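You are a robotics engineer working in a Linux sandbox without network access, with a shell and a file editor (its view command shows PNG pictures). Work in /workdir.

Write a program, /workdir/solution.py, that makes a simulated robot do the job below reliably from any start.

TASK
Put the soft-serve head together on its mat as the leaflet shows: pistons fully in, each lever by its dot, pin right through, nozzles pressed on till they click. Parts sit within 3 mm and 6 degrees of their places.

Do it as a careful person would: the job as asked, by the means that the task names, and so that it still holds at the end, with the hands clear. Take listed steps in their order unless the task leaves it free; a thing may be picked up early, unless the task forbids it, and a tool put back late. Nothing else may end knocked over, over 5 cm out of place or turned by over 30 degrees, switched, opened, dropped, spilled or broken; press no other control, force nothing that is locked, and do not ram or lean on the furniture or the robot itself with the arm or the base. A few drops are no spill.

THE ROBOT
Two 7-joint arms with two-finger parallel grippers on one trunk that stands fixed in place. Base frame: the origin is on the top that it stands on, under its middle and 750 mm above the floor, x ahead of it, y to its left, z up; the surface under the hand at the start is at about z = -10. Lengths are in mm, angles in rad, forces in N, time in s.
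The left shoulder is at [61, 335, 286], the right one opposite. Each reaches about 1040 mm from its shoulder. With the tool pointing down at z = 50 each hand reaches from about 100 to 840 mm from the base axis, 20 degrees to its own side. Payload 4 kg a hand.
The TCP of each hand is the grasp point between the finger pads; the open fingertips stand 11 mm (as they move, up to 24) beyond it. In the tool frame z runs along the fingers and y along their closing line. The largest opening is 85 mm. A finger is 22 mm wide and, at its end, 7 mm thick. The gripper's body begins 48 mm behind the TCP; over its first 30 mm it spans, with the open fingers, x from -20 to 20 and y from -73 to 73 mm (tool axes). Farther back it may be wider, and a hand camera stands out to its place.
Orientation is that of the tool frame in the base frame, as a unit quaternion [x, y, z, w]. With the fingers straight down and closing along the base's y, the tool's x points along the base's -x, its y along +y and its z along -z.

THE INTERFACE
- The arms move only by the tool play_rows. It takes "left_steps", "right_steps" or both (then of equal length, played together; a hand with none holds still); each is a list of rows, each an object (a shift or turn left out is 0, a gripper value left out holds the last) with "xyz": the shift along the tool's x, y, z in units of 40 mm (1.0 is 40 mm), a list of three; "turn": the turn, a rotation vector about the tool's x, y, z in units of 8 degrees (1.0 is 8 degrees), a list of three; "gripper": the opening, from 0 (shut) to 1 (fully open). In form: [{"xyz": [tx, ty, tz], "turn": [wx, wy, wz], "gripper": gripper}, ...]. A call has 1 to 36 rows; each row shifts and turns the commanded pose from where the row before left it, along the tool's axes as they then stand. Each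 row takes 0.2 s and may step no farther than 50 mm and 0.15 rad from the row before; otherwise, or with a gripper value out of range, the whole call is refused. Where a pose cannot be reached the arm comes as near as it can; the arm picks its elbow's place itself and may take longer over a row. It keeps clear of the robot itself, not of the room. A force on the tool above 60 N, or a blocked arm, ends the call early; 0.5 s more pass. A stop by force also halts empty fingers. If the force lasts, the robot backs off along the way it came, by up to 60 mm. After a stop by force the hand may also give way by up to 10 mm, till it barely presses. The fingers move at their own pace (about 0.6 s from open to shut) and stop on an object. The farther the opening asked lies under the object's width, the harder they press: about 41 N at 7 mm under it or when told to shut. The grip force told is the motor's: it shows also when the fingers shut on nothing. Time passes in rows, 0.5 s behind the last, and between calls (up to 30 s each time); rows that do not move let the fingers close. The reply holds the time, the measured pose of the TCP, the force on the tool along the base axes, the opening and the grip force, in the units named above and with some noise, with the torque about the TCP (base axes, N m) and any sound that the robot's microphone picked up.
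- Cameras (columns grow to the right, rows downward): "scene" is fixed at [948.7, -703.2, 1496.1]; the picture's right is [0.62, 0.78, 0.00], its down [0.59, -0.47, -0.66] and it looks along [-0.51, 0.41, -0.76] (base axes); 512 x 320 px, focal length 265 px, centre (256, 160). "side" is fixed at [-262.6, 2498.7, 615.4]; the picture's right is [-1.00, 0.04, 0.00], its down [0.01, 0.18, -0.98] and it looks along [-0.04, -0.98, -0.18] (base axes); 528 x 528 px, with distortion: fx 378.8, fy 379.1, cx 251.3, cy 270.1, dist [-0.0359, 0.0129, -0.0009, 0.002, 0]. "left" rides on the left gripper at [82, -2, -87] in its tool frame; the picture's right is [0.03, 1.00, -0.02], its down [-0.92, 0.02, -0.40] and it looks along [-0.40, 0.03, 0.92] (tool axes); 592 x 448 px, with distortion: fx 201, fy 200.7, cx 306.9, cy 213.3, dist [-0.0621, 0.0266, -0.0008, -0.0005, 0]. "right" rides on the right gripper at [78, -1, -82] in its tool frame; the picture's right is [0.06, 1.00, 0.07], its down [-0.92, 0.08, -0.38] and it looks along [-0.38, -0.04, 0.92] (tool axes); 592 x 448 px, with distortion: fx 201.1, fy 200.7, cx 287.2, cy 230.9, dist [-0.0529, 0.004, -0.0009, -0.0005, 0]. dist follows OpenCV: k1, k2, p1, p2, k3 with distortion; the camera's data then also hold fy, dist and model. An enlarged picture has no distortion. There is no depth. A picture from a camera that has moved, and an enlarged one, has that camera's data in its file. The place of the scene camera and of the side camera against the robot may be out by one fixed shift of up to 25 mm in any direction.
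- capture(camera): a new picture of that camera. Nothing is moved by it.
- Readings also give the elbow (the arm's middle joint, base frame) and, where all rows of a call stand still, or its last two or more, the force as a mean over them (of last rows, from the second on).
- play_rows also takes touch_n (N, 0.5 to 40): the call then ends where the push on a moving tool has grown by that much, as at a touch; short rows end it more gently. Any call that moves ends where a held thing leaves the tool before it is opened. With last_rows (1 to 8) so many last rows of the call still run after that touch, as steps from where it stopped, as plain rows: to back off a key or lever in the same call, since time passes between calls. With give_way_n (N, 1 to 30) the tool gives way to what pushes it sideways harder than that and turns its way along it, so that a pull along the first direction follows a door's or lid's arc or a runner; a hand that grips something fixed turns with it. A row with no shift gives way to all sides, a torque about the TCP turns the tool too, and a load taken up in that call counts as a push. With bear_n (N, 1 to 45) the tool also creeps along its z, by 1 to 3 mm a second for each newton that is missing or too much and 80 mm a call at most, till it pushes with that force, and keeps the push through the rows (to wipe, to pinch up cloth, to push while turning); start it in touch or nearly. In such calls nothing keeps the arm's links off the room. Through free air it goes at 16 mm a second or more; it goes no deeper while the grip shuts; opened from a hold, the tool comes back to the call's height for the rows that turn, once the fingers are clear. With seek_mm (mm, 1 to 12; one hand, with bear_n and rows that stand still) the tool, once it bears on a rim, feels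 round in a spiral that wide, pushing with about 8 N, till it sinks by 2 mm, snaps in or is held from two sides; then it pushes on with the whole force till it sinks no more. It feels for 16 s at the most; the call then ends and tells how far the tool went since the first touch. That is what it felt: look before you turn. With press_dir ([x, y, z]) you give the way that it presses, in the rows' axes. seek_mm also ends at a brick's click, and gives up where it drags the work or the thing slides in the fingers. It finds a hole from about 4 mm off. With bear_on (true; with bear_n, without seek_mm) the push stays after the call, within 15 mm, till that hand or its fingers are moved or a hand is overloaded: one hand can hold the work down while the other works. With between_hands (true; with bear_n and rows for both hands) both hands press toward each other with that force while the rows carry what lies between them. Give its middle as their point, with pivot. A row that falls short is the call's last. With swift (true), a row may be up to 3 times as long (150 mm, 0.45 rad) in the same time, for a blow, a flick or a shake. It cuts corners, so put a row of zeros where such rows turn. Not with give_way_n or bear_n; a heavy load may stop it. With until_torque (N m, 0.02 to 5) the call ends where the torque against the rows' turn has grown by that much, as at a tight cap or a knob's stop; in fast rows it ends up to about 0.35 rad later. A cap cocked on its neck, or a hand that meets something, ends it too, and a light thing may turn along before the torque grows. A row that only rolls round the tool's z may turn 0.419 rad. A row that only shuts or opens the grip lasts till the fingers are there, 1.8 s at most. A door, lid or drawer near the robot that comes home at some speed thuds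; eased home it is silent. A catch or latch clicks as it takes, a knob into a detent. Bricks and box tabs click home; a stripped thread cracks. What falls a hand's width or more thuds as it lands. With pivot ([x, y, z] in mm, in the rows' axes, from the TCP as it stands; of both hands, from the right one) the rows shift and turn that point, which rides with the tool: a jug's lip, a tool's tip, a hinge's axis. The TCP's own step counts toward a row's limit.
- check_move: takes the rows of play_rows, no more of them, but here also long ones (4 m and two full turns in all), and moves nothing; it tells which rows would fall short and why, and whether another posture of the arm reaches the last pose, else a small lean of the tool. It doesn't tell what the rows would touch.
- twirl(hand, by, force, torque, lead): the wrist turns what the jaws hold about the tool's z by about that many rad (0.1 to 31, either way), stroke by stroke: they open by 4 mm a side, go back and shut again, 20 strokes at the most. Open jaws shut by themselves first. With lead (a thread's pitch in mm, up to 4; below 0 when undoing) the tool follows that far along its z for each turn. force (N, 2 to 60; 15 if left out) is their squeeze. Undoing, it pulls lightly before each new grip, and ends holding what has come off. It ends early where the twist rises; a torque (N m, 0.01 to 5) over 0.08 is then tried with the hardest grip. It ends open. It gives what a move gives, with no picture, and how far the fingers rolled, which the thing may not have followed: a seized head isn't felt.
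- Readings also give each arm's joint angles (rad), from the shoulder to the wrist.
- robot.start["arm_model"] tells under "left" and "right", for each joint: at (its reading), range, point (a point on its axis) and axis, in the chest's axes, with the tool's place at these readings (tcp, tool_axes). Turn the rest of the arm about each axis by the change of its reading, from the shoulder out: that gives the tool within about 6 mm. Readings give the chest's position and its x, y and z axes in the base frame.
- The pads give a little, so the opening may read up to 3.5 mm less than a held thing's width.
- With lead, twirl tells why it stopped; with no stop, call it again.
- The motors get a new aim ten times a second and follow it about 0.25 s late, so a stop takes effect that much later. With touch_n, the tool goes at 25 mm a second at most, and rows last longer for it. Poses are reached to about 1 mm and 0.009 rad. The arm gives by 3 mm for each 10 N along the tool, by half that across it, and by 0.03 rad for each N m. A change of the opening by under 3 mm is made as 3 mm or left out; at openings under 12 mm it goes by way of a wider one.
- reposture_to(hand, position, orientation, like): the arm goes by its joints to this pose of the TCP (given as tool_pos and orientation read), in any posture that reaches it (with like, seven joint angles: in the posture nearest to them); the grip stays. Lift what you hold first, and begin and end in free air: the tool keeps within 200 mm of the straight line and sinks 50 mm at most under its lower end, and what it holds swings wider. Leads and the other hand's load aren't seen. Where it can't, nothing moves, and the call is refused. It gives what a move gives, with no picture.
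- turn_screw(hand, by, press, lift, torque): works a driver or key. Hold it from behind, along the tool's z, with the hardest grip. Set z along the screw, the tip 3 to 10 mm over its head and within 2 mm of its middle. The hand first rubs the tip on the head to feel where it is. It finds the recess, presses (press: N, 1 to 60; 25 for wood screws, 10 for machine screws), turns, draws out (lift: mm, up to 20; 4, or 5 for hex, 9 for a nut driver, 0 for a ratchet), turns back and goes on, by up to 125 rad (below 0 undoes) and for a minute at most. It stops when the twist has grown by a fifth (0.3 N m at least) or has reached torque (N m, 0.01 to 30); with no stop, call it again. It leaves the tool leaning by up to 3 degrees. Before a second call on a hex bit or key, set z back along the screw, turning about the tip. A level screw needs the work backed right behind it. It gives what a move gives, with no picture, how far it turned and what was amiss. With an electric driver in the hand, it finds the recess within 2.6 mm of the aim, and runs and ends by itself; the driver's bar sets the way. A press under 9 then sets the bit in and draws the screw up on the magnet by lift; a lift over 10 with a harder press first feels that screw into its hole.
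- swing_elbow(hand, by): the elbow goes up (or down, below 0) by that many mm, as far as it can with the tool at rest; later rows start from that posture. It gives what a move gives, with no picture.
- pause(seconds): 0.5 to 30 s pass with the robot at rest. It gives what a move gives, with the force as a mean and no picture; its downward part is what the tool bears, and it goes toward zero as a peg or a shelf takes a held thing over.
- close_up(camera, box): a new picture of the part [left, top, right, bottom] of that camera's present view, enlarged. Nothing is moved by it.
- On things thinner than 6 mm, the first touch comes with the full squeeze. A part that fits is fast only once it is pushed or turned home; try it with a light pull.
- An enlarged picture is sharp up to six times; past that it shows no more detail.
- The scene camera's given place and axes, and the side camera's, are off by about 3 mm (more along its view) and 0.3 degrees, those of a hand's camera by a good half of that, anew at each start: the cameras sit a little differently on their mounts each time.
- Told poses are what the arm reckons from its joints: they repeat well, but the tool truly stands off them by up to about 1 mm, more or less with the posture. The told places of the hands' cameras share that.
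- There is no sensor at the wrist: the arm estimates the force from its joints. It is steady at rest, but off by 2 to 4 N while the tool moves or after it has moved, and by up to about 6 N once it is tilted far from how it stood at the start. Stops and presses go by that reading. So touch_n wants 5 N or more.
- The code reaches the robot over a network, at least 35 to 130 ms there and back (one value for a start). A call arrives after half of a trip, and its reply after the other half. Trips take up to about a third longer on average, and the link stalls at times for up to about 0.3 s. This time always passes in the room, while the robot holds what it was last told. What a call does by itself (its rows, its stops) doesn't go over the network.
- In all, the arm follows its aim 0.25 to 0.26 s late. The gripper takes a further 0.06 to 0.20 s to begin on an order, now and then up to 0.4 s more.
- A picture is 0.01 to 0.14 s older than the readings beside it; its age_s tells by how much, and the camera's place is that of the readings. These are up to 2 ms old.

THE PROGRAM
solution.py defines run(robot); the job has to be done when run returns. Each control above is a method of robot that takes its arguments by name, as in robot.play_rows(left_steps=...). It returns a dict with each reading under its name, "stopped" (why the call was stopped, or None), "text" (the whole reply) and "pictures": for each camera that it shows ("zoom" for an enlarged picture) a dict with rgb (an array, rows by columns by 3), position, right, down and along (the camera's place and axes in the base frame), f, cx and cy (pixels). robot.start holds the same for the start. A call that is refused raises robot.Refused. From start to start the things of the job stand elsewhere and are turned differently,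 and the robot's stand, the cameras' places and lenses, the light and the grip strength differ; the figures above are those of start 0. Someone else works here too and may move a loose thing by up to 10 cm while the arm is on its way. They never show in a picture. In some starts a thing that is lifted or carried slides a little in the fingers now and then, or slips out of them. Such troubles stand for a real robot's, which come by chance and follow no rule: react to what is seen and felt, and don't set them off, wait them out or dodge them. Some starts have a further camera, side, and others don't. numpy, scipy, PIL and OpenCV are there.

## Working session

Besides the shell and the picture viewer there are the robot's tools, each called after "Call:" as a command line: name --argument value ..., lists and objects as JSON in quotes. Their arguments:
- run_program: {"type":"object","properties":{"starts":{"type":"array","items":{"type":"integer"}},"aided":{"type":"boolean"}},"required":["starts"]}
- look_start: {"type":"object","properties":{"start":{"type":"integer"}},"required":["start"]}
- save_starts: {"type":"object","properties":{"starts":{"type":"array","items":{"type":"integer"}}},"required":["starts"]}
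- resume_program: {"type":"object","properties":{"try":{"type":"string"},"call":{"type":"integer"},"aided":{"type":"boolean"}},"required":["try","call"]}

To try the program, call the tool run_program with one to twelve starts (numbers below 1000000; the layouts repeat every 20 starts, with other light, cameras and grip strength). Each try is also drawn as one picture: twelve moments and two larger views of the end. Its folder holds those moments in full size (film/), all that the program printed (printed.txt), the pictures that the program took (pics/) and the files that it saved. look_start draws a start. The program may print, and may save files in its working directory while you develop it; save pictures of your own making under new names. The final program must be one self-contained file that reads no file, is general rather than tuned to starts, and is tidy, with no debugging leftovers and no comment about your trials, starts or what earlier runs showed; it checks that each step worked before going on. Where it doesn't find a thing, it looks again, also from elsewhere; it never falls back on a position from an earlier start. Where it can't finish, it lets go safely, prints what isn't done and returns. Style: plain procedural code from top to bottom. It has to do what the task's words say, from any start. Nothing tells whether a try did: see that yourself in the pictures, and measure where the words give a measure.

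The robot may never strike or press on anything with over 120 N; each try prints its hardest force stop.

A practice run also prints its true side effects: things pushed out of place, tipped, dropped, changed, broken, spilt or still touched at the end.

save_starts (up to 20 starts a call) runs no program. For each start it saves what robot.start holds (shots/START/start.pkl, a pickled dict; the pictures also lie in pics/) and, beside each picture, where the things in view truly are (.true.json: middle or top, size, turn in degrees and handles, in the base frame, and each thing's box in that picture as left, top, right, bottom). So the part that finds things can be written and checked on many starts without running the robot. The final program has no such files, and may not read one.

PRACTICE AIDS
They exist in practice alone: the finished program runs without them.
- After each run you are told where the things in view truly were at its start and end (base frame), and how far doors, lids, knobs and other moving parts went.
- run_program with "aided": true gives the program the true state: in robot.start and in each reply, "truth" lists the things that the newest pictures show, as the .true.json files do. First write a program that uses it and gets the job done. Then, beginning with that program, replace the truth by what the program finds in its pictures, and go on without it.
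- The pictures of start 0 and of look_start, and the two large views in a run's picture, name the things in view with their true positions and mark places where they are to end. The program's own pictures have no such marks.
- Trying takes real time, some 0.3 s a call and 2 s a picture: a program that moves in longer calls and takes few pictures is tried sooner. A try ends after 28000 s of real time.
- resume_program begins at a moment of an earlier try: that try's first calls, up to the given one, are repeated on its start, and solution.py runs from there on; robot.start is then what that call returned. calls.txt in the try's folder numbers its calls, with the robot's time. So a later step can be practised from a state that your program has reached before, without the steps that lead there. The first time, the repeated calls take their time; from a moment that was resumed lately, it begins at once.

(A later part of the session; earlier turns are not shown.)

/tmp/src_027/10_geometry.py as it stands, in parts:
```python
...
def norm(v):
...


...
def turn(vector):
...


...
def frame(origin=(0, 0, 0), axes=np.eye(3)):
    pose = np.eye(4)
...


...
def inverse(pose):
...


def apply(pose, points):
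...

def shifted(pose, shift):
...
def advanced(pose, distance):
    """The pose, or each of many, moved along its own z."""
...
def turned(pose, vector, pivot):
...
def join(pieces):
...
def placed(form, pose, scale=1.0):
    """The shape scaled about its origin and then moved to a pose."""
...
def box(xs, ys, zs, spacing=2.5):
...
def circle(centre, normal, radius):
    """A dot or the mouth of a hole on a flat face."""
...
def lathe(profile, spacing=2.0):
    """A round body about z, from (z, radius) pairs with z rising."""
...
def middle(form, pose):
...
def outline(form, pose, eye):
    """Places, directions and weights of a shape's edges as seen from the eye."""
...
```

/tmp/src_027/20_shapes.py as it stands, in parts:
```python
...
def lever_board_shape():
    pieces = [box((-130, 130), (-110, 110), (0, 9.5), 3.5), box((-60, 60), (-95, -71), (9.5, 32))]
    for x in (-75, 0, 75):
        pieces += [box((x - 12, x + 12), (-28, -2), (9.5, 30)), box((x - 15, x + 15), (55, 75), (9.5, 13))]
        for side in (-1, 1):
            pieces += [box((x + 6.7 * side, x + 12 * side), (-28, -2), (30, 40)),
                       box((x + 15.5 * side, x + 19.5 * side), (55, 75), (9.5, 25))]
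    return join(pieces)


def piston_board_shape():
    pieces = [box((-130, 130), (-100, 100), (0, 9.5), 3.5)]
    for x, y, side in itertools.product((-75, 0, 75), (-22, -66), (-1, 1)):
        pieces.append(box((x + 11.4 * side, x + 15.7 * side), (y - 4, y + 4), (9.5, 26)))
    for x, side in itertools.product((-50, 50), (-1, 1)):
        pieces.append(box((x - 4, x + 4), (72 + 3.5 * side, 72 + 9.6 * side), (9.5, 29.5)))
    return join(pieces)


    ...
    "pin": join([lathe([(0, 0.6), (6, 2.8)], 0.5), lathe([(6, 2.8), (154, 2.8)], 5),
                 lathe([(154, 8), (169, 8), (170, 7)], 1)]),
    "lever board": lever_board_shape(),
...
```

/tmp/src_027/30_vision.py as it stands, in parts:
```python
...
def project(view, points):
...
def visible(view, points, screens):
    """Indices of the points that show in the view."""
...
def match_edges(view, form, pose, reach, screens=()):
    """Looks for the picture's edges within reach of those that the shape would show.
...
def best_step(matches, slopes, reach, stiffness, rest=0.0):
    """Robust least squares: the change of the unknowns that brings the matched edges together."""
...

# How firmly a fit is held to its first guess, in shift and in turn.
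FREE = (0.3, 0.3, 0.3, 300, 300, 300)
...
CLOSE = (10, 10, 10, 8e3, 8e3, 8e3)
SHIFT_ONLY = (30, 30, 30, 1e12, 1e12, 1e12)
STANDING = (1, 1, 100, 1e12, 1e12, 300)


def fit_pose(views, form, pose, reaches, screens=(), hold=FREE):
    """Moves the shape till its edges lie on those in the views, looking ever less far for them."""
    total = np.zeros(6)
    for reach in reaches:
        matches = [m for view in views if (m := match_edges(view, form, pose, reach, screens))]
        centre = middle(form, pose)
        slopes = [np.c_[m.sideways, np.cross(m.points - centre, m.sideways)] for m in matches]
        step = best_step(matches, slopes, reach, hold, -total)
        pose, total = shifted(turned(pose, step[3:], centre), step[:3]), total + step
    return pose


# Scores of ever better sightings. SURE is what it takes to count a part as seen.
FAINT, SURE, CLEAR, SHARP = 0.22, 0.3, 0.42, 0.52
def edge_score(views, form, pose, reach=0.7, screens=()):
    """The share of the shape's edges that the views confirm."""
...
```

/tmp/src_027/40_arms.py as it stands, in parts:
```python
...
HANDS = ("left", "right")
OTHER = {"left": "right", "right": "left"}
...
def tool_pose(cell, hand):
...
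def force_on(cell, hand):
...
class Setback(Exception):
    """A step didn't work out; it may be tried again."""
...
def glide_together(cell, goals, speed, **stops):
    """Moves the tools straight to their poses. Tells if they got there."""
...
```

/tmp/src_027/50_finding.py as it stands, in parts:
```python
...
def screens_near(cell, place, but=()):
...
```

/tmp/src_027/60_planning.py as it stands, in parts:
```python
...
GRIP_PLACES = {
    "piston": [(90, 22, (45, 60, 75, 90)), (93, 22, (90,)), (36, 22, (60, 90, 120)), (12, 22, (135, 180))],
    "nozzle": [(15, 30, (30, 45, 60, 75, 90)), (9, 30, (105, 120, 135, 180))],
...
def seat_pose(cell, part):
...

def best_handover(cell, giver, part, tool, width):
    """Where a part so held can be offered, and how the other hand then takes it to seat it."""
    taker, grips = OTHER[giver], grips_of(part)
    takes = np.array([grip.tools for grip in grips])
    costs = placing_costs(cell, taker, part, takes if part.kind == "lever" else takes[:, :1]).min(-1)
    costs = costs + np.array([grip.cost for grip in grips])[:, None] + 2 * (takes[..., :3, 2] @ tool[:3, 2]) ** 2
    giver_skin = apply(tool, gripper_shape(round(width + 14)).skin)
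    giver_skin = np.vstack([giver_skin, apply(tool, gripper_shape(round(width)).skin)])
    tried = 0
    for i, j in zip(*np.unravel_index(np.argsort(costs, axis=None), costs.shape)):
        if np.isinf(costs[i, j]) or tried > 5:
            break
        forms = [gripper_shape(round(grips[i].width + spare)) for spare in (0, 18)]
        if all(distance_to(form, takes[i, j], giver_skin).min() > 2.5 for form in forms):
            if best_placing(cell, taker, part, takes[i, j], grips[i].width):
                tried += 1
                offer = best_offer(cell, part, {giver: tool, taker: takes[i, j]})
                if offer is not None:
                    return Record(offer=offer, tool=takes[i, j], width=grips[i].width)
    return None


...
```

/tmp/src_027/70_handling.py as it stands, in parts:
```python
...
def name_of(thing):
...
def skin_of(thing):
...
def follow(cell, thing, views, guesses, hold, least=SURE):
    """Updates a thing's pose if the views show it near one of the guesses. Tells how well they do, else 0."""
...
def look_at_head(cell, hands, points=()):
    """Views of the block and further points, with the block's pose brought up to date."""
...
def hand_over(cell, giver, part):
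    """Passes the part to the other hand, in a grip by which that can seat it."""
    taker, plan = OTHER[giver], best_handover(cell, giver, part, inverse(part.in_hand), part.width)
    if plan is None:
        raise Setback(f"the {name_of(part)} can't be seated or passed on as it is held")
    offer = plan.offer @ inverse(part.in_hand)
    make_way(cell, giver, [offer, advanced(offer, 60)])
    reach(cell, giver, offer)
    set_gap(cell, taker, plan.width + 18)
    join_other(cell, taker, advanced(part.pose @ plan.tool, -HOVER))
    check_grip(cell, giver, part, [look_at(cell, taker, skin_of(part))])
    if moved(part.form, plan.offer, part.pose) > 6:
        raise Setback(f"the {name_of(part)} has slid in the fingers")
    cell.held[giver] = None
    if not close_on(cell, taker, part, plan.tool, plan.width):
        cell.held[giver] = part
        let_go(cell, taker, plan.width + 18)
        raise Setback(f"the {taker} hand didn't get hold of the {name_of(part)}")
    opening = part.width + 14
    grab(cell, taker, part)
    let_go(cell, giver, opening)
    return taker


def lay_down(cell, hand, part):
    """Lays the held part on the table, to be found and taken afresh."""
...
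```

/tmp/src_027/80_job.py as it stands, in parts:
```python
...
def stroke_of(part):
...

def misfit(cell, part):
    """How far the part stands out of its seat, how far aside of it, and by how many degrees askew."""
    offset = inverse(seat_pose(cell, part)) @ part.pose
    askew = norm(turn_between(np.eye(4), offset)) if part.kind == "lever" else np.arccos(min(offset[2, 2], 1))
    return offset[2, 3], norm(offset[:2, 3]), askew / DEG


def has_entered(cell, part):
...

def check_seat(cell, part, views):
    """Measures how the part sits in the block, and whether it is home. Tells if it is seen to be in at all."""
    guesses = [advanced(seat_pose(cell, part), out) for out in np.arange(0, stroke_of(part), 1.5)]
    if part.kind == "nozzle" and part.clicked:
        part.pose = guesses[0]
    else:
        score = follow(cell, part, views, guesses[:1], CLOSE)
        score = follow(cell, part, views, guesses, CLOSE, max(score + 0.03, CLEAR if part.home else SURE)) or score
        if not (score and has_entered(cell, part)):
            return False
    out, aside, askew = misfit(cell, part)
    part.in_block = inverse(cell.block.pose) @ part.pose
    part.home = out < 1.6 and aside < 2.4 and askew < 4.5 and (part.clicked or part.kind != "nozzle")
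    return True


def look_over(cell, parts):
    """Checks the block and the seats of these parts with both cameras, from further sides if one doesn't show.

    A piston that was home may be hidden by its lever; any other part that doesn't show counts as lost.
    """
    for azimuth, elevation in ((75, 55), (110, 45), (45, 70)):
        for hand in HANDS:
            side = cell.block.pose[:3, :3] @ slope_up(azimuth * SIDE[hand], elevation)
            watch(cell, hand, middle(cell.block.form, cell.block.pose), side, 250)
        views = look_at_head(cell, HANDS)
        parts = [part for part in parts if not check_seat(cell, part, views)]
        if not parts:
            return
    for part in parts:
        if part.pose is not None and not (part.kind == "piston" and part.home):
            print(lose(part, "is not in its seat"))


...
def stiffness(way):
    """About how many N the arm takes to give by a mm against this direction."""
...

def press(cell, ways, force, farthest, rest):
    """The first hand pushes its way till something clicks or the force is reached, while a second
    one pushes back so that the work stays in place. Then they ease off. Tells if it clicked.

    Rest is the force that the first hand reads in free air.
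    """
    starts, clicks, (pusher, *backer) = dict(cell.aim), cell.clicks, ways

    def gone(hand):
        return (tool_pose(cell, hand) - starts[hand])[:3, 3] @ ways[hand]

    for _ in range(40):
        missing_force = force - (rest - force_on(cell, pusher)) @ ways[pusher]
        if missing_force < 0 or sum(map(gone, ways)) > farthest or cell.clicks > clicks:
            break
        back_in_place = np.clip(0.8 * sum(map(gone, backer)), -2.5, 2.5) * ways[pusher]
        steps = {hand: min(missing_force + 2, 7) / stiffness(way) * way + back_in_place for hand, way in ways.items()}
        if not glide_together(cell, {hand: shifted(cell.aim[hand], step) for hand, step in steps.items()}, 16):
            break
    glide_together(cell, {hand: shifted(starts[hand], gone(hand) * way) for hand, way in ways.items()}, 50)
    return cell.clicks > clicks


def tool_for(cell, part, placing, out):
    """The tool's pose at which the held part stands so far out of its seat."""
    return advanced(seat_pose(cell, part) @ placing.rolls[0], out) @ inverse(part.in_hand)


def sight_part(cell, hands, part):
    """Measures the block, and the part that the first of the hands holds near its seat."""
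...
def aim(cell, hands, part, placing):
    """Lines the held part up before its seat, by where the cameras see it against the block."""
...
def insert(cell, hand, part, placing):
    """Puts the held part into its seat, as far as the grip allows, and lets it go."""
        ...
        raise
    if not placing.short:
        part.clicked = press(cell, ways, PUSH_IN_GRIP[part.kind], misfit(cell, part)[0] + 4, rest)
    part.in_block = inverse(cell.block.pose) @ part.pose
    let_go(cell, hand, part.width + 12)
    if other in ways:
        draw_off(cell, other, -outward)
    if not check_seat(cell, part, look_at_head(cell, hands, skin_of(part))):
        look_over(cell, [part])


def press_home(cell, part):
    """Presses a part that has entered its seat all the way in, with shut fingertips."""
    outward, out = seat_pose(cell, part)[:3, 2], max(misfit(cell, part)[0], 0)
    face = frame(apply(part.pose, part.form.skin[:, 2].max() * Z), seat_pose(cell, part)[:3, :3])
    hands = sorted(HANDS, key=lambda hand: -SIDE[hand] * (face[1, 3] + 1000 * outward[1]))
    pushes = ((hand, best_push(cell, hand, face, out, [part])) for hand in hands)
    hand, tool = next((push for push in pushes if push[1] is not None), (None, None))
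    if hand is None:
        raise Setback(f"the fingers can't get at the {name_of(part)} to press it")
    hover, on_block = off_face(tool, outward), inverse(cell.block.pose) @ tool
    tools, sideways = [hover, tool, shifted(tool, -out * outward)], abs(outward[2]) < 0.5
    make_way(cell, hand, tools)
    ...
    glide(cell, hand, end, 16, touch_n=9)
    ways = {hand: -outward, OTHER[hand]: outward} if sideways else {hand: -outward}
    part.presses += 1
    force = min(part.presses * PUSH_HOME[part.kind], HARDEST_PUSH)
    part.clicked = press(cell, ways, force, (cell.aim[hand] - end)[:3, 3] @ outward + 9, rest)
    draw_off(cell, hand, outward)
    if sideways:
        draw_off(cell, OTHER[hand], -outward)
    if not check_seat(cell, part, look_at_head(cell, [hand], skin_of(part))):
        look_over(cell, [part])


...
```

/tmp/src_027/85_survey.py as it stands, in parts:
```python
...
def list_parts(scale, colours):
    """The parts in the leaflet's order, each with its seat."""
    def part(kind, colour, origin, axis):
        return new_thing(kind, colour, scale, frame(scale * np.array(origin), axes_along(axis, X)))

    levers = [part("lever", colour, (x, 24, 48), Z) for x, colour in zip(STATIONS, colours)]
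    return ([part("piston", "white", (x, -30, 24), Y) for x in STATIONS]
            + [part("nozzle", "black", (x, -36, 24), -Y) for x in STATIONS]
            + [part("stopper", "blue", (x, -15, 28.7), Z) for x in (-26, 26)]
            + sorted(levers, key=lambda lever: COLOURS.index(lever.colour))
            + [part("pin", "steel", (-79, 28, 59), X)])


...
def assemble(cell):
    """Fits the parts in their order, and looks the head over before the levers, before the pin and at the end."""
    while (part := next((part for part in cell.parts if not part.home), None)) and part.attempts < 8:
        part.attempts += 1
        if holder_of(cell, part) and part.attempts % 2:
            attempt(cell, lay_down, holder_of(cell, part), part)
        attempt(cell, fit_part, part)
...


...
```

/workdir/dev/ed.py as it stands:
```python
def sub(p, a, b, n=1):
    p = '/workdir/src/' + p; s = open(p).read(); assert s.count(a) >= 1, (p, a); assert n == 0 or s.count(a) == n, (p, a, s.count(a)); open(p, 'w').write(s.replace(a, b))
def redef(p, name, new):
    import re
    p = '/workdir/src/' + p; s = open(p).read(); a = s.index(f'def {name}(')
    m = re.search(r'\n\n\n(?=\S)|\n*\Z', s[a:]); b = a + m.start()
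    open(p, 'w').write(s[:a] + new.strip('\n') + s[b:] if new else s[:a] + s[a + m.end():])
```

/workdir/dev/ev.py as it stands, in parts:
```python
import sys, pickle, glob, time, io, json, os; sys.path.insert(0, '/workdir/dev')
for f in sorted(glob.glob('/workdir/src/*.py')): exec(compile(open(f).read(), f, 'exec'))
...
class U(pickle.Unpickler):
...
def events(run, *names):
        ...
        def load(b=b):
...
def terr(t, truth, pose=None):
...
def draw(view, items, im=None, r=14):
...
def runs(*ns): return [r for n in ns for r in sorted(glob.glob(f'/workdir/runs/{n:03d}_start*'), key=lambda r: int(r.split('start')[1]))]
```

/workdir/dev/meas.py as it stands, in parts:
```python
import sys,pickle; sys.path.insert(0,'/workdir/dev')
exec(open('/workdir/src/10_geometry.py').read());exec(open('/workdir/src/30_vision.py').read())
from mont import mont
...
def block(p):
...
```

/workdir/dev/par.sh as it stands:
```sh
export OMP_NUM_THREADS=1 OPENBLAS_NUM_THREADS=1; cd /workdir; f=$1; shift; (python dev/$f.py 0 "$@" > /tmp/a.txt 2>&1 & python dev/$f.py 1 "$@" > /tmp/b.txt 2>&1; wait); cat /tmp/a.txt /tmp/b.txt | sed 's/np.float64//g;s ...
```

```bash
cd /workdir && python - <<'E'
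exec(open('/workdir/dev/ed.py').read())
f='20_shapes.py'
sub(f,"box((x - 15, x + 15), (55, 75), (9.5, 13))]","box((x - 15, x + 15), (58, 77.5), (9.5, 14))]")
sub(f,"box((x + 15.5 * side, x + 19.5 * side), (55, 75), (9.5, 25))]","box((x + 15.5 * side, x + 18.5 * side), (58, 77.5), (9.5, 22.5))]")
sub(f,"(-22, -66), (-1, 1))","(-24.5, -68.5), (-1, 1))")
f='30_vision.py'
sub(f,"# How firmly a fit is held to its first guess, in shift and in turn.","# How firmly a fit is held to its first guess, in shift along and in turn about the shape's own axes.")
sub(f,"STANDING = (","GUIDED = (300, 300, 10, 1e12, 1e12, 1e12)\nSTANDING = (")
redef(f,'fit_pose','''
def fit_pose(views, form, pose, reaches, screens=(), hold=FREE):
    """Moves the shape till its edges lie on those in the views, looking ever less far for them."""
    total, axes = np.zeros(6), pose[:3, :3]
    for reach in reaches:
        matches = [m for view in views if (m := match_edges(view, form, pose, reach, screens))]
        centre = middle(form, pose)
        slopes = [np.c_[m.sideways @ axes, np.cross(m.points - centre, m.sideways) @ axes] for m in matches]
        step = best_step(matches, slopes, reach, hold, -total)
        pose, total = shifted(turned(pose, axes @ step[3:], centre), axes @ step[:3]), total + step
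    return pose
''')
f='60_planning.py'
sub(f,'(93, 22, (90,)), ','(95, 22, (75, 90)), ')
sub(f,"def best_handover(cell, giver, part, tool, width):","def best_handover(cell, giver, part, tool, width, room=3.5):")
sub(f,"giver_skin).min() > 2.5 for form","giver_skin).min() > room for form")
f='70_handling.py'
sub(f,'''    taker, plan = OTHER[giver], best_handover(cell, giver, part, inverse(part.in_hand), part.width)
    if plan is None:
        raise Setback(f"the {name_of(part)} can't be seated or passed on as it is held")
''','''    plans = (best_handover(cell, giver, part, inverse(part.in_hand), part.width, room) for room in (3, 1))
    taker, plan = OTHER[giver], next(filter(None, plans), None)
    if plan is None:
        lay_down(cell, giver, part)
        raise Setback(f"the {name_of(part)} has to be taken in another grip")
''')
f='80_job.py'
sub(f,'''def misfit(cell, part):''','''def outer_end(part, pose):
    return apply(pose, part.form.skin[:, 2].max() * Z)


def misfit(cell, part):''')
redef(f,'check_seat','''
def check_seat(cell, part, views):
    """Measures how the part sits in the block, and whether it is home. Tells if it is seen to be in at all."""
    seat, hold = seat_pose(cell, part), CLOSE if part.kind in ("nozzle", "lever") else GUIDED
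    if part.kind == "nozzle" and part.clicked:
        part.pose = seat
    else:
        guesses = [advanced(seat, out) for out in np.arange(1.5, stroke_of(part), 1.5)]
        guesses = [pose for pose in guesses if any(len(visible(view, outer_end(part, pose)[None], [])) for view in views)]
        score = follow(cell, part, views, [seat], hold)
        score = follow(cell, part, views, [seat] + guesses, hold, max(score + 0.03, CLEAR if part.home else SURE)) or score
        if not (score and has_entered(cell, part)):
            return False
    out, aside, askew = misfit(cell, part)
    part.in_block = inverse(cell.block.pose) @ part.pose
    part.home = out < 1.6 and aside < 2.4 and askew < 4.5 and (part.clicked or part.kind != "nozzle")
    return True
''')
sub(f,'''        views = look_at_head(cell, HANDS)
''','''        ends = [outer_end(part, advanced(seat_pose(cell, part), 0 if part.home else stroke_of(part))) for part in parts]
        views = look_at_head(cell, HANDS, ends)
''')
sub(f,"face = frame(apply(part.pose, part.form.skin[:, 2].max() * Z), seat_pose","face = frame(outer_end(part, part.pose), seat_pose")
redef(f,'press','''
def press(cell, ways, force, farthest, rest):
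    """The first hand pushes its way till something clicks or the force is reached, while a second
    one pushes back so that the work stays in place. Then they ease off. Tells if it clicked.

    Rest is the force that the first hand reads in free air.
    """
    starts, clicks, (pusher, *backer) = dict(cell.aim), cell.clicks, ways
    unloaded = {hand: tool_pose(cell, hand) for hand in ways}

    def gone(hand):
        return (tool_pose(cell, hand) - starts[hand])[:3, 3] @ ways[hand]

    def astray(hand):
        shift = (tool_pose(cell, hand) - unloaded[hand])[:3, 3]
        return shift - shift @ ways[hand] * ways[hand]

    for _ in range(40):
        missing_force = force - (rest - force_on(cell, pusher)) @ ways[pusher]
        if missing_force < 0 or sum(map(gone, ways)) > farthest or cell.clicks > clicks:
            break
        back_in_place = np.clip(0.8 * sum(map(gone, backer)), -2.5, 2.5) * ways[pusher]
        steps = {hand: min(missing_force + 2, 7) / stiffness(way) * way + back_in_place - 0.8 * astray(hand)
                 for hand, way in ways.items()}
        if not glide_together(cell, {hand: shifted(cell.aim[hand], step) for hand, step in steps.items()}, 16):
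            break
    glide_together(cell, {hand: shifted(starts[hand], gone(hand) * way) for hand, way in ways.items()}, 50)
    return cell.clicks > clicks
''')
sub('85_survey.py','part.attempts < 8','part.attempts < 12')
E
cat > dev/seat.py <<'E'
import sys; sys.path.insert(0,'/workdir/dev')
from ev import *
half=int(sys.argv[1]); R=runs(*map(int,sys.argv[2:]))[half::2]
for run in R:
    out=[]
    for e in events(run,'follow'):
        try: a=e.load()
        except KeyError: continue
        cell,part,views,g=a[:4]
        if part.seat is None or len(g)!=1 or cell.block.pose is None or not np.allclose(g[0],seat_pose(cell,part)): continue
        ok=check_seat(cell,part,views)
        if not ok: out.append(f'{part.kind[:3]}#{e.n}:NO'); continue
        err=(terr(part,e.truth)-terr(cell.block,e.truth))@seat_pose(cell,part)[:3,2]; o,s,k=misfit(cell,part)
        sc=edge_score(views,part.form,part.pose,0.7,screens_near(cell,middle(part.form,part.pose),[part]))
        if abs(err)>1.2 or not part.home or sc<0.34: out.append(f'{part.kind[:3]}#{e.n}v{len(views)}:{o:.1f}/{s:.1f}/{k:.0f} e{err:.1f} s{sc:.2f}')
    print(run[-3:],*out,sep=' | ',flush=True)
E
timeout 575 bash dev/par.sh seat 27
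```

```text
140 | pin#516v2:57.5/0.1/0 e-1.2 s0.45
145 | pis#95v1:0.4/0.1/0 e-1.4 s0.56 | pin#499:NO | pin#521:NO
147 | pin#488:NO | pin#538v1:-0.9/0.1/0 e-1.4 s0.36 | pis#546v2:0.7/0.1/0 e1.3 s0.62
149 | pin#528:NO | pin#549v1:17.9/0.0/0 e17.3 s0.39
151 | pin#545v2:85.5/0.2/0 e-0.8 s0.38
155 | pin#563v2:60.2/0.3/0 e-1.1 s0.31 | pin#584:NO
141 | sto#310:NO | sto#314:NO | sto#320:NO | pin#563:NO | pin#582:NO | pin#602v1:-0.6/0.0/0 e-1.5 s0.60
146 | noz#197v1:4.3/0.2/0 e0.4 s0.40 | noz#251v1:4.7/0.3/1 e0.4 s0.52 | noz#309v1:5.5/0.6/0 e-0.4 s0.42 | pin#564v2:103.8/0.0/0 e-0.2 s0.34 | pin#585v1:-0.0/0.0/0 e-0.6 s0.30
148 | lev#503v2:-0.7/0.3/1 e-1.4 s0.50 | pin#615v2:56.9/0.3/0 e-0.2 s0.32 | pin#636v1:-0.9/0.0/0 e-1.8 s0.37 | pin#644v2:-1.2/0.3/0 e-2.0 s0.38
150 | pis#579v2:0.9/0.1/0 e1.3 s0.64 | pis#579v2:0.8/0.1/0 e1.5 s0.59 | pin#612v2:87.3/0.2/0 e-2.2 s0.31 | pin#642v2:-1.0/0.2/0 e-0.7 s0.31
152 | sto#294v2:-0.4/0.3/0 e1.3 s0.59 | sto#334v2:-0.3/0.2/0 e1.3 s0.54 | sto#470v2:-0.3/0.2/0 e1.4 s0.50 | pin#500v2:109.4/0.1/0 e-4.3 s0.32 | sto#528v2:-0.4/0.3/0 e1.3 s0.55
158 | pin#522:NO | pin#542:NO
```

```bash
cd /workdir && cat > dev/t3.py <<'E'
import sys; sys.path.insert(0,'/workdir/dev')
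from ev import *
k=0
for run,n in (('158',542),('149',549),('145',521),('155',584),('141',582),('148',644),('150',642),('146',585),('147',538),('140',537)):
    es=[e for e in events('027_start'+run,'follow') if e.n==n]
    for e in es[::-1]:
        cell,part,views,g,*_=e.load()
        if part.kind=='pin' and len(g)==1: break
    else: continue
    print(run, 'true', apply(inverse(cell.block.pose), middle(part.form,part.pose)-terr(part,e.truth)+terr(cell.block,e.truth))/part.scale)
    for v in views:
        c=project(v,apply(g[0],160*part.scale*Z)); s=np.linalg.norm(project(v,apply(g[0],160*part.scale*Z)+20*v.pose[:3,0])-c); z=160/s
        M=np.float32([[z,0,160-z*c[0]],[0,z,160-z*c[1]]]); im=cv2.warpAffine(v.rgb[:,:,::-1],M,(320,320),flags=cv2.INTER_CUBIC)
        P,D,W=outline(part.form,g[0],v.pose[:3,3]); P=P[W>0]; P=P[visible(v,P,[(part.form,g[0])]+screens_near(cell,P[0],[part]))]
        for p in project(v,P): cv2.circle(im,tuple(np.int32((M@np.r_[p,1])*16)),14,(255,0,255),-1,cv2.LINE_AA,4)
        cv2.imwrite(f'v/t{k:02d}.png',im); k+=1
E
rm -f v/t??.png; python dev/t3.py; python dev/mont.py v/a.jpg 6 320 v/t??.png
```

```text
158 true [ 5.84 28.43 58.32]
149 true [ 6.63 28.32 58.03]
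145 true [ 6.18 27.41 58.79]
155 true [ 5.98 28.15 58.2 ]
141 true [ 6.17 27.19 58.64]
148 true [ 6.79 28.02 58.33]
150 true [ 5.72 27.56 58.71]
146 true [ 6.64 28.29 58.53]
147 true [ 6.44 27.84 57.79]
```

View /workdir/v/a.jpg

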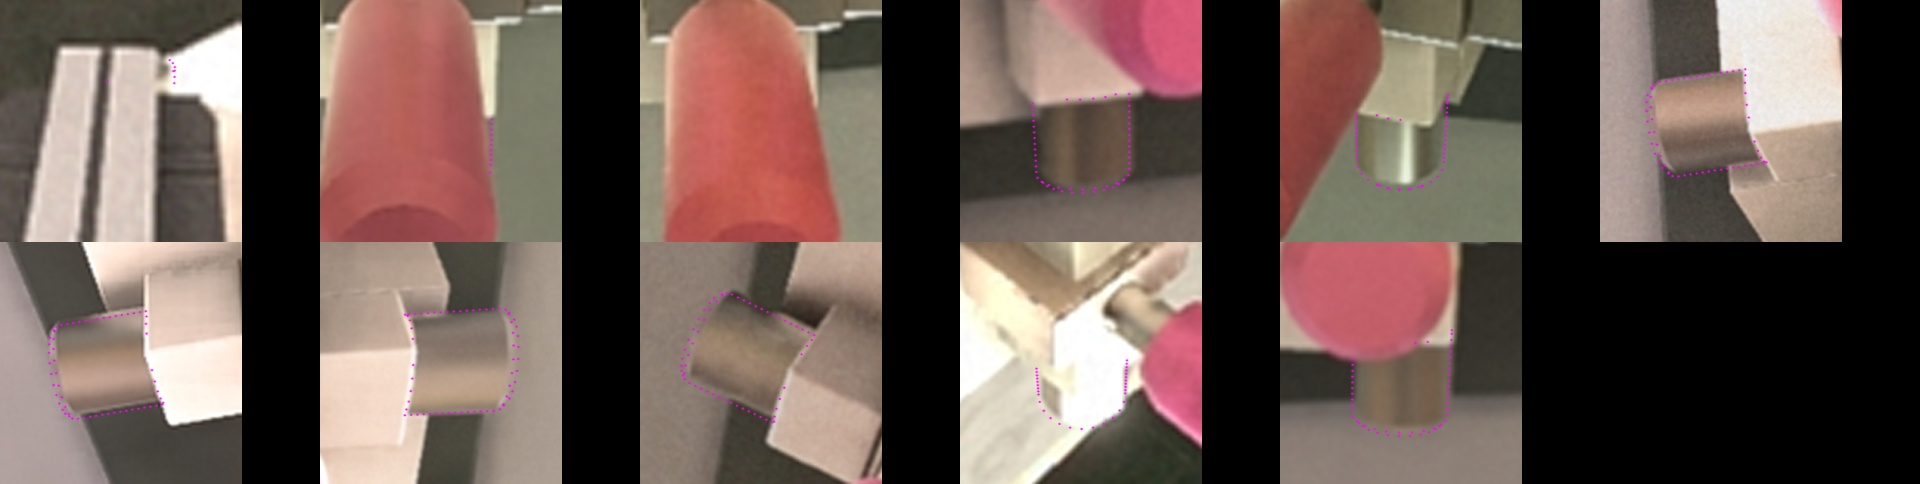

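```bash
cd /workdir && cat > dev/t3.py <<'E'
import sys; sys.path.insert(0,'/workdir/dev')
from ev import *
def form(p):
    r,z0,z1,z2,r2,rs=p
    return join([lathe([(0, 0.6), (6, rs)], 0.5), lathe([(6, rs), (z0, rs)], 5), lathe([(z0, r), (z1, r), (z2, r2)], 1)])
data=[]
for run in runs(27):
    es=events(run,'follow'); got=0
    for e in es[::-1][:60]:
        try: cell,part,views,g,*_=e.load()
        except KeyError: continue
        if part.kind=='pin' and len(g)==1 and len(views)==2 and (got==0 or cell.held['left'] or cell.held['right']):
            data.append((part.scale,g[0],views,screens_near(cell,middle(part.form,g[0]),[part]))); got+=1
            if got==2: break
def score(p,show=False):
    f=form(p); s=[]
    for sc,pose,views,scr in data:
        F=placed(f,np.eye(4),sc); q=fit_pose(views,F,pose,(2,1.2,0.7),scr,SHIFT_ONLY); s.append(edge_score(views,F,q,0.7,scr))
        if show: print((inverse(pose)@q)[:3,3], round(s[-1],2), end=' ')
    return np.mean(s)
p=np.array([8,154,169,170,7,2.8]); s=score(p); print(s)
for step in (0.8,0.4,0.2):
  for rep in range(2):
    for i in range(len(p)):
        for d in (-step,step):
            q=p.copy(); q[i]+=d*(0.5 if i in(0,5) else 1); t=score(q)
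            if t>s: p,s=q,t; break
  print(p,s,flush=True)
score(p,True)
E
timeout 560 python dev/t3.py
```

```text
0.4953679883687307
[  8.  154.8 168.2 170.    7.    2.8] 0.5049941674423286
[  7.8 154.4 168.2 170.    6.6   2.8] 0.5238946685216911
[  7.9 154.4 168.2 170.    6.6   2.8] 0.525328599612616
[-0.42 -0.13 -0.05] 0.58 [-0.11  0.18 -0.1 ] 0.53 [ 0.33 -0.18 -0.09] 0.55 [-0.08 -0.27 -0.08] 0.39 [-0.39 -0.17 -0.08] 0.56 [-0.21  0.09  0.28] 0.55 [ 0.27 -0.03 -0.  ] 0.57 [-0.19  0.08 -0.2 ] 0.58 [ 0.06 -0.23  0.  ] 0.46 [-0.44 -0.13 -0.01] 0.47 [-0.4   0.05 -0.11] 0.4 [ 0.08 -0.32 -0.06] 0.45 [-0.3  -0.08 -0.02] 0.63 [-0.31 -0.08 -0.06] 0.37 [-0.6   0.56  0.08] 0.53 [-0.41 -0.16 -0.07] 0.57 [-0.44  0.08 -0.11] 0.6 [ 0.02 -0.24 -0.01] 0.66 [-0.1  -0.09 -0.15] 0.57 [ 0.41 -0.18 -0.07] 0.53 [-0.39 -0.09 -0.67] 0.56 [ 0.25 -0.22 -0.06] 0.47 [-0.14 -0.07  0.21] 0.52 
```

```bash
cd /workdir && python - <<'E'
exec(open('/workdir/dev/ed.py').read())
sub('20_shapes.py',"lathe([(154, 8), (169, 8), (170, 7)], 1)","lathe([(154, 7.9), (168.2, 7.9), (170, 6.5)], 1)")
sub('85_survey.py',"(-79, 28, 59), X)","(-79, 28, 58.6), X)")
sub('80_job.py','''    if not check_seat(cell, part, look_at_head(cell, [hand], skin_of(part))):
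        look_over(cell, [part])
''','''    look_over(cell, [part])
''')
E
sed -i "s/        ok=check_seat(cell,part,views)/        if part.kind=='pin': part.seat[2,3]=58.6*part.scale\n        if os.environ.get('K','') not in part.kind: continue\n        ok=check_seat(cell,part,views)/; s/if abs(err)>1.2 or/if 'K' in os.environ or abs(err)>1.2 or/" dev/seat.py; K=pin timeout 575 bash dev/par.sh seat 24 27
```

```text
122 | pin#489v2:93.2/0.2/0 e-1.1 s0.33 | pin#508v1:-0.0/0.1/0 e-0.8 s0.40 | pin#517:NO
124 | pin#505v2:92.3/0.2/0 e-0.9 s0.39 | pin#526v1:0.1/0.0/0 e0.4 s0.46 | pin#534v2:-0.1/0.0/0 e0.2 s0.45
131
134 | pin#590v2:56.9/0.2/0 e-0.9 s0.36 | pin#596:NO | pin#600v2:57.0/0.2/0 e-1.0 s0.41 | pin#620v1:0.2/0.1/0 e0.4 s0.33 | pin#630v2:0.0/0.3/0 e0.2 s0.63
136 | pin#508v2:87.1/0.2/0 e-0.1 s0.30 | pin#529v1:-0.1/0.0/0 e0.2 s0.52 | pin#538v2:0.1/0.3/0 e0.4 s0.60
139 | pin#530v2:111.0/0.1/0 e-0.2 s0.37 | pin#550v1:0.1/0.0/0 e0.2 s0.70 | pin#558v2:0.0/0.4/0 e0.0 s0.60
141 | pin#563v2:81.5/0.1/0 e-1.2 s0.36 | pin#582:NO | pin#602v1:-0.2/0.0/0 e-1.1 s0.65 | pin#624v1:-0.0/0.1/0 e-0.1 s0.65 | pin#633v2:-0.0/0.3/0 e-0.1 s0.54
146 | pin#564v2:103.7/0.1/0 e-0.3 s0.33 | pin#585v1:1.5/0.0/0 e0.9 s0.30 | pin#608v1:0.2/0.1/0 e0.2 s0.52 | pin#617v2:0.1/0.2/0 e0.2 s0.55
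148 | pin#615v2:57.5/0.4/0 e0.3 s0.41 | pin#636v1:-0.6/0.1/0 e-1.4 s0.35 | pin#644v2:0.3/0.3/0 e-0.5 s0.45
150 | pin#612v2:86.9/0.2/0 e-2.6 s0.36 | pin#634v1:0.1/0.0/0 e0.5 s0.47 | pin#642v2:0.1/0.3/0 e0.4 s0.36
152 | pin#500v2:112.8/0.1/0 e-0.8 s0.32 | pin#519v1:0.1/0.0/0 e-0.4 s0.51 | pin#528v2:0.2/0.0/0 e-0.3 s0.63
158 | pin#522:NO | pin#542:NO | pin#551v2:-0.0/0.2/0 e0.1 s0.46
123 | pin#669v2:90.1/0.2/0 e-0.3 s0.38 | pin#689v1:-0.0/0.1/0 e-0.4 s0.55 | pin#696v2:0.0/0.3/0 e-0.4 s0.45
130 | pin#557:NO | pin#562:NO | pin#568:NO | pin#584:NO | pin#588:NO | pin#596:NO | pin#610:NO | pin#614:NO | pin#622:NO | pin#654:NO | pin#659:NO | pin#665:NO | pin#679:NO | pin#683:NO | pin#691:NO
133 | pin#539v2:83.4/0.2/0 e0.1 s0.36 | pin#558v1:-0.3/0.1/0 e-0.2 s0.43 | pin#567v2:-0.0/0.2/0 e0.0 s0.65
135 | pin#743v2:58.2/0.2/0 e-0.8 s0.40 | pin#764:NO | pin#772v2:-0.0/0.3/0 e0.2 s0.62
137 | pin#558v2:84.5/0.2/0 e0.0 s0.31 | pin#579v1:-0.3/0.0/0 e0.2 s0.49 | pin#587v2:-0.0/0.2/0 e0.4 s0.59
140 | pin#516v2:58.0/0.1/0 e-0.7 s0.49 | pin#536v1:0.1/0.1/0 e-0.1 s0.47 | pin#544v2:0.0/0.3/0 e-0.1 s0.56
145 | pin#499v2:88.5/0.2/0 e-0.3 s0.32 | pin#521:NO | pin#529v2:0.0/0.3/0 e-0.2 s0.49 | pin#533v2:-0.0/0.3/0 e-0.2 s0.54
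147 | pin#488:NO | pin#508v1:-0.8/0.1/0 e-0.3 s0.36 | pin#516v2:0.1/0.2/0 e0.5 s0.43 | pin#538v1:-0.6/0.1/0 e-1.0 s0.34 | pin#546v2:0.1/0.2/0 e-0.5 s0.44 | pin#570v1:-0.7/0.0/0 e-0.6 s0.36 | pin#579v2:0.0/0.0/0 e-0.1 s0.47
149 | pin#528v2:92.9/0.2/0 e-0.4 s0.34 | pin#549v1:19.4/0.0/0 e18.8 s0.42 | pin#558v2:0.1/0.3/0 e-0.6 s0.52 | pin#562v2:0.0/0.2/0 e-0.6 s0.48
151 | pin#545v2:85.6/0.2/0 e-0.8 s0.45 | pin#567v1:-0.2/0.0/0 e-0.2 s0.37 | pin#576v2:0.0/0.3/0 e0.0 s0.55
155 | pin#563v2:60.6/0.2/0 e-0.8 s0.38 | pin#584:NO | pin#592v2:-0.0/0.3/0 e0.0 s0.51
```

```bash
cd /workdir && cat > dev/t3.py <<'E'
import sys; sys.path.insert(0,'/workdir/dev')
import ev
from ev import *
k=0
for run,ns in (('027_start147',(488,)),('027_start158',(522,)),('024_start134',(596,)),('024_start122',(517,)),('027_start152',(500,)),('027_start145',(499,)),('024_start130',(557,562,568,584,588,596,654,659,665))):
  es=events(run,'follow')
  for n in ns:
    for e in [e for e in es if e.n==n]:
        cell,part,views,g,*_=e.load()
        if part.kind=='pin' and len(g)==1: break
    part.seat[2,3]=58.6*part.scale; seat=seat_pose(cell,part); was=part.pose is not None and misfit(cell,part)
    guesses = [advanced(seat, out) for out in np.arange(1.5, stroke_of(part), 1.5)]
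    guesses = [pose for pose in guesses if any(len(visible(view, outer_end(part, pose)[None], [])) for view in views)]
    o=[]
    for hold in (GUIDED,CLOSE):
        s0=follow(cell,part,views,[seat],hold,0.01); s=follow(cell,part,views,[seat]+guesses,hold,0.01)
        o+=[round(s0,2),round(s,2),np.round(misfit(cell,part),1),terr(part,e.truth).round(0)]
    print(run[-3:],n,np.round(was,1),*o)
    if '130' not in run:
      for v in views: cv2.imwrite(f'v/t{k:02d}.png',draw(v,[(part.form,part.pose)])); k+=1
E
rm -f v/t??.png; python dev/t3.py; python dev/mont.py v/a.jpg 4 480 v/t??.png
```

```text
147 488 [110.    0.4   0. ] 0.03 0.27 [148.1   0.1   0. ] [37. -8.  1.] 0.14 0.5 [109.9   1.4   1.6] [-0. -0. -0.]
158 522 [118.    0.6   0.1] 0.08 0.25 [135.5   0.    0. ] [17. -3.  1.] 0.13 0.59 [118.6   2.5   2.2] [ 0. -1. -0.]
134 596 [55.9  0.4  0.2] 0.13 0.17 [1.1 0.1 0. ] [-48. -30.   1.] 0.16 0.13 [16.4  1.3  0.9] [-35. -22.   1.]
122 517 [-0.1  1.4  0.8] 0.3 0.31 [1.6 0.1 0. ] [ 2. -1. -0.] 0.32 0.33 [1.6 0.5 0.4] [ 2. -1. -0.]
152 500 [112.2   0.3   0.1] 0.06 0.32 [112.8   0.1   0. ] [-1.  1.  1.] 0.08 0.59 [112.9   1.7   1.6] [-1.  1.  0.]
145 499 [88.2  0.8  0.1] 0.04 0.32 [88.5  0.2  0. ] [ 1. -2.  2.] 0.14 0.52 [89.5  1.1  1.2] [ 2. -1.  1.]Traceback (most recent call last):
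  File "/workdir/dev/t3.py", line 18, in <module>
    print(run[-3:],n,np.round(was,1),*o)
                     ~~~~~~~~^^^^^^^
    return _wrapfunc(a, 'round', decimals=decimals, out=out)
    return _wrapit(obj, method, *args, **kwds)
    result = getattr(arr, method)(*args, **kwds)
numpy._core._exceptions._UFuncOutputCastingError: Cannot cast ufunc 'multiply' output from dtype('float64') to dtype('bool') with casting rule 'same_kind'
```

View /workdir/v/a.jpg

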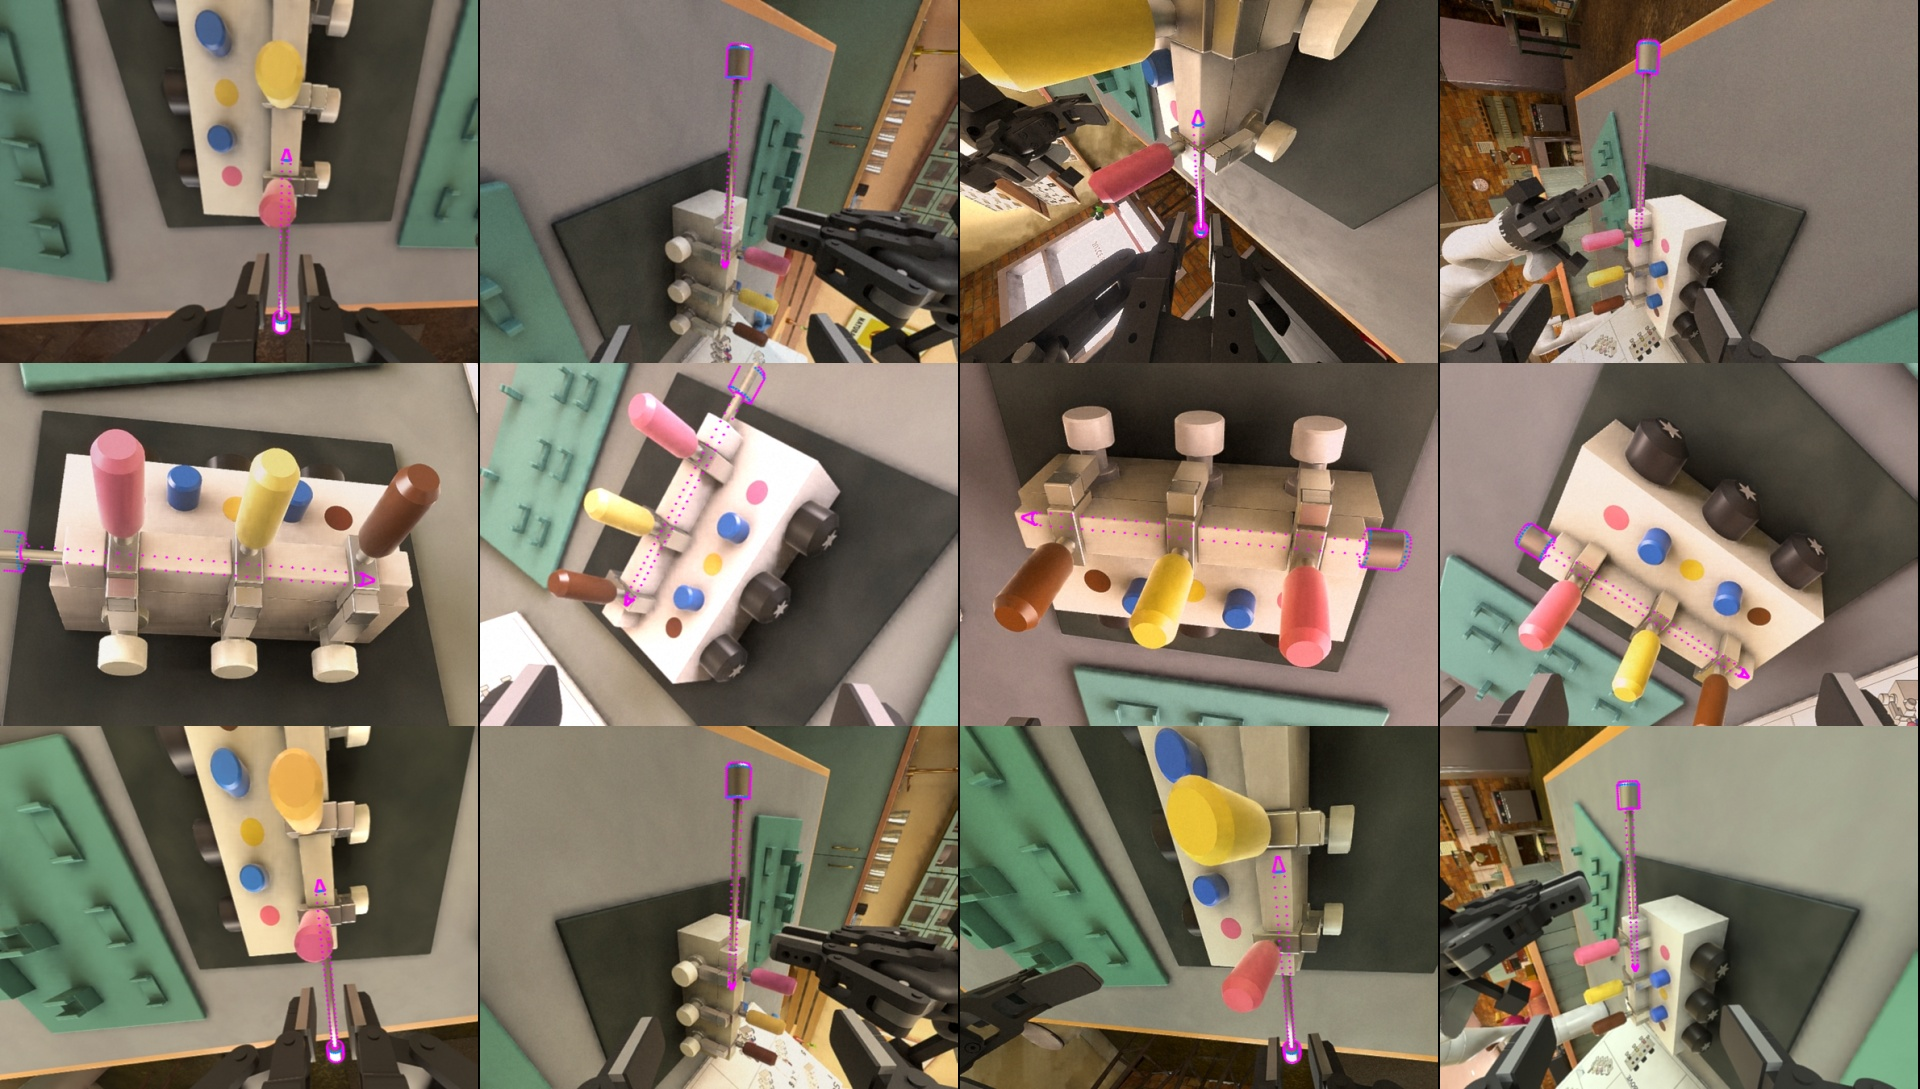

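```bash
cd /workdir && python - <<'E'
exec(open('/workdir/dev/ed.py').read())
redef('80_job.py','check_seat','''
def check_seat(cell, part, views):
    """Measures how the part sits in the block, and whether it is home. Tells if it is seen to be in at all."""
    seat, snug = seat_pose(cell, part), CLOSE if part.kind in ("nozzle", "lever") else GUIDED
    if part.kind == "nozzle" and part.clicked:
        part.pose = seat
    else:
        proud = [advanced(seat, out) for out in np.arange(1.5, stroke_of(part), 1.5)]
        proud = [pose for pose in proud if any(len(visible(view, outer_end(part, pose)[None], [])) for view in views)]
        score = follow(cell, part, views, [seat], snug)
        for guesses, hold in ((proud[:8], snug), (proud[8:], CLOSE)):
            if guesses:
                score = follow(cell, part, views, guesses, hold, max(score + 0.03, CLEAR if part.home else SURE)) or score
        if not (score and has_entered(cell, part)):
            return False
    out, aside, askew = misfit(cell, part)
    part.in_block = inverse(cell.block.pose) @ part.pose
    part.home = out < 1.6 and aside < 2.4 and askew < 4.5 and (part.clicked or part.kind != "nozzle")
    return True
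''')
E
K=pin timeout 575 bash dev/par.sh seat 27 | cut -c1-200 | head -12;  cat src/*.py dev/trace.py > solution.py && (timeout 400 bash dev/par.sh mock | tail -40)
```

```text
140 | pin#516v2:58.3/1.4/1 e-0.5 s0.53 | pin#536v1:0.1/0.1/0 e-0.1 s0.47 | pin#544v2:0.0/0.3/0 e-0.1 s0.56
145 | pin#499v2:89.5/1.1/1 e0.7 s0.52 | pin#521v1:27.2/1.2/1 e27.0 s0.47 | pin#529v2:0.0/0.3/0 e-0.2 s0.49 | pin#533v2:-0.0/0.3/0 e-0.2 s0.54
147 | pin#488v2:109.9/1.4/2 e0.3 s0.50 | pin#508v1:-0.8/0.1/0 e-0.3 s0.36 | pin#516v2:0.1/0.2/0 e0.5 s0.43 | pin#538v1:-0.6/0.1/0 e-1.0 s0.34 | pin#546v2:0.1/0.2/0 e-0.5 s0.44 | pin#570v1:-0.7/0.0/0 e
149 | pin#528v2:92.9/0.9/1 e-0.4 s0.59 | pin#549v1:18.1/0.8/1 e17.4 s0.49 | pin#558v2:0.1/0.3/0 e-0.6 s0.52 | pin#562v2:0.0/0.2/0 e-0.6 s0.48
151 | pin#545v2:85.8/0.9/1 e-0.5 s0.63 | pin#567v1:-0.2/0.0/0 e-0.2 s0.37 | pin#576v2:0.0/0.3/0 e0.0 s0.55
155 | pin#563v2:60.3/1.0/1 e-1.1 s0.50 | pin#584:NO | pin#592v2:-0.0/0.3/0 e0.0 s0.51
141 | pin#563v2:82.2/2.1/1 e-0.5 s0.46 | pin#582:NO | pin#602v1:-0.2/0.0/0 e-1.1 s0.65 | pin#624v1:-0.0/0.1/0 e-0.1 s0.65 | pin#633v2:-0.0/0.3/0 e-0.1 s0.54
146 | pin#564v2:103.7/2.6/2 e-0.4 s0.56 | pin#585v1:1.5/0.0/0 e0.9 s0.30 | pin#608v1:0.2/0.1/0 e0.2 s0.52 | pin#617v2:0.1/0.2/0 e0.2 s0.55
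148 | pin#615v2:57.8/0.9/1 e0.7 s0.58 | pin#636v1:-0.6/0.1/0 e-1.4 s0.35 | pin#644v2:0.3/0.3/0 e-0.5 s0.45
150 | pin#612v2:89.0/0.4/1 e-0.5 s0.63 | pin#634v1:0.1/0.0/0 e0.5 s0.47 | pin#642v2:0.1/0.3/0 e0.4 s0.36
152 | pin#500v2:112.9/1.7/2 e-0.8 s0.59 | pin#519v1:0.1/0.0/0 e-0.4 s0.51 | pin#528v2:0.2/0.0/0 e-0.3 s0.63
158 | pin#522v2:118.6/2.5/2 e-0.6 s0.59 | pin#542:NO | pin#551v2:-0.0/0.2/0 e0.1 s0.46
                                           ~~~~~~~^^^^^^^^^^^^^^
  File "/workdir/src/30_vision.py", line 25, in project
    return (local / np.maximum(local[..., 2:], 1.0)) @ view.lens[:2].T
                                                       ^^^^^^^^^
AttributeError: 'types.SimpleNamespace' object has no attribute 'lens'
Traceback (most recent call last):
  File "/workdir/dev/mock.py", line 52, in <module>
    assemble(cell)
    ~~~~~~~~^^^^^^
  File "/workdir/src/85_survey.py", line 104, in assemble
    attempt(cell, fit_part, part)
    ~~~~~~~^^^^^^^^^^^^^^^^^^^^^^
  File "/workdir/src/85_survey.py", line 90, in attempt
    step(cell, *arguments)
    ~~~~^^^^^^^^^^^^^^^^^^
  File "trace", line 26, in g
    def reposture_to(s, hand, position, orientation, like):
                 ^^^^^^^^^^
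  File "/workdir/src/80_job.py", line 283, in fit_part
    insert(cell, hand, part, placing)
    ~~~~~~^^^^^^^^^^^^^^^^^^^^^^^^^^^
  File "trace", line 26, in g
    def reposture_to(s, hand, position, orientation, like):
                 ^^^^^^^^^^
  File "/workdir/src/80_job.py", line 238, in insert
    if not check_seat(cell, part, look_at_head(cell, hands, skin_of(part))):
           ~~~~~~~~~~^^^^^^^^^^^^^^^^^^^^^^^^^^^^^^^^^^^^^^^^^^^^^^^^^^^^^^
  File "/workdir/src/80_job.py", line 35, in check_seat
    proud = [pose for pose in proud if any(len(visible(view, outer_end(part, pose)[None], [])) for view in views)]
                                       ~~~^^^^^^^^^^^^^^^^^^^^^^^^^^^^^^^^^^^^^^^^^^^^^^^^^^^^^^^^^^^^^^^^^^^^^^^
  File "/workdir/src/80_job.py", line 35, in <genexpr>
    proud = [pose for pose in proud if any(len(visible(view, outer_end(part, pose)[None], [])) for view in views)]
                                               ~~~~~~~^^^^^^^^^^^^^^^^^^^^^^^^^^^^^^^^^^^^^^^
  File "/workdir/src/30_vision.py", line 52, in visible
    keep = np.flatnonzero(in_picture(view, project(view, points)))
                                           ~~~~~~~^^^^^^^^^^^^^^
  File "/workdir/src/30_vision.py", line 25, in project
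    return (local / np.maximum(local[..., 2:], 1.0)) @ view.lens[:2].T
                                                       ^^^^^^^^^
AttributeError: 'types.SimpleNamespace' object has no attribute 'lens'
```

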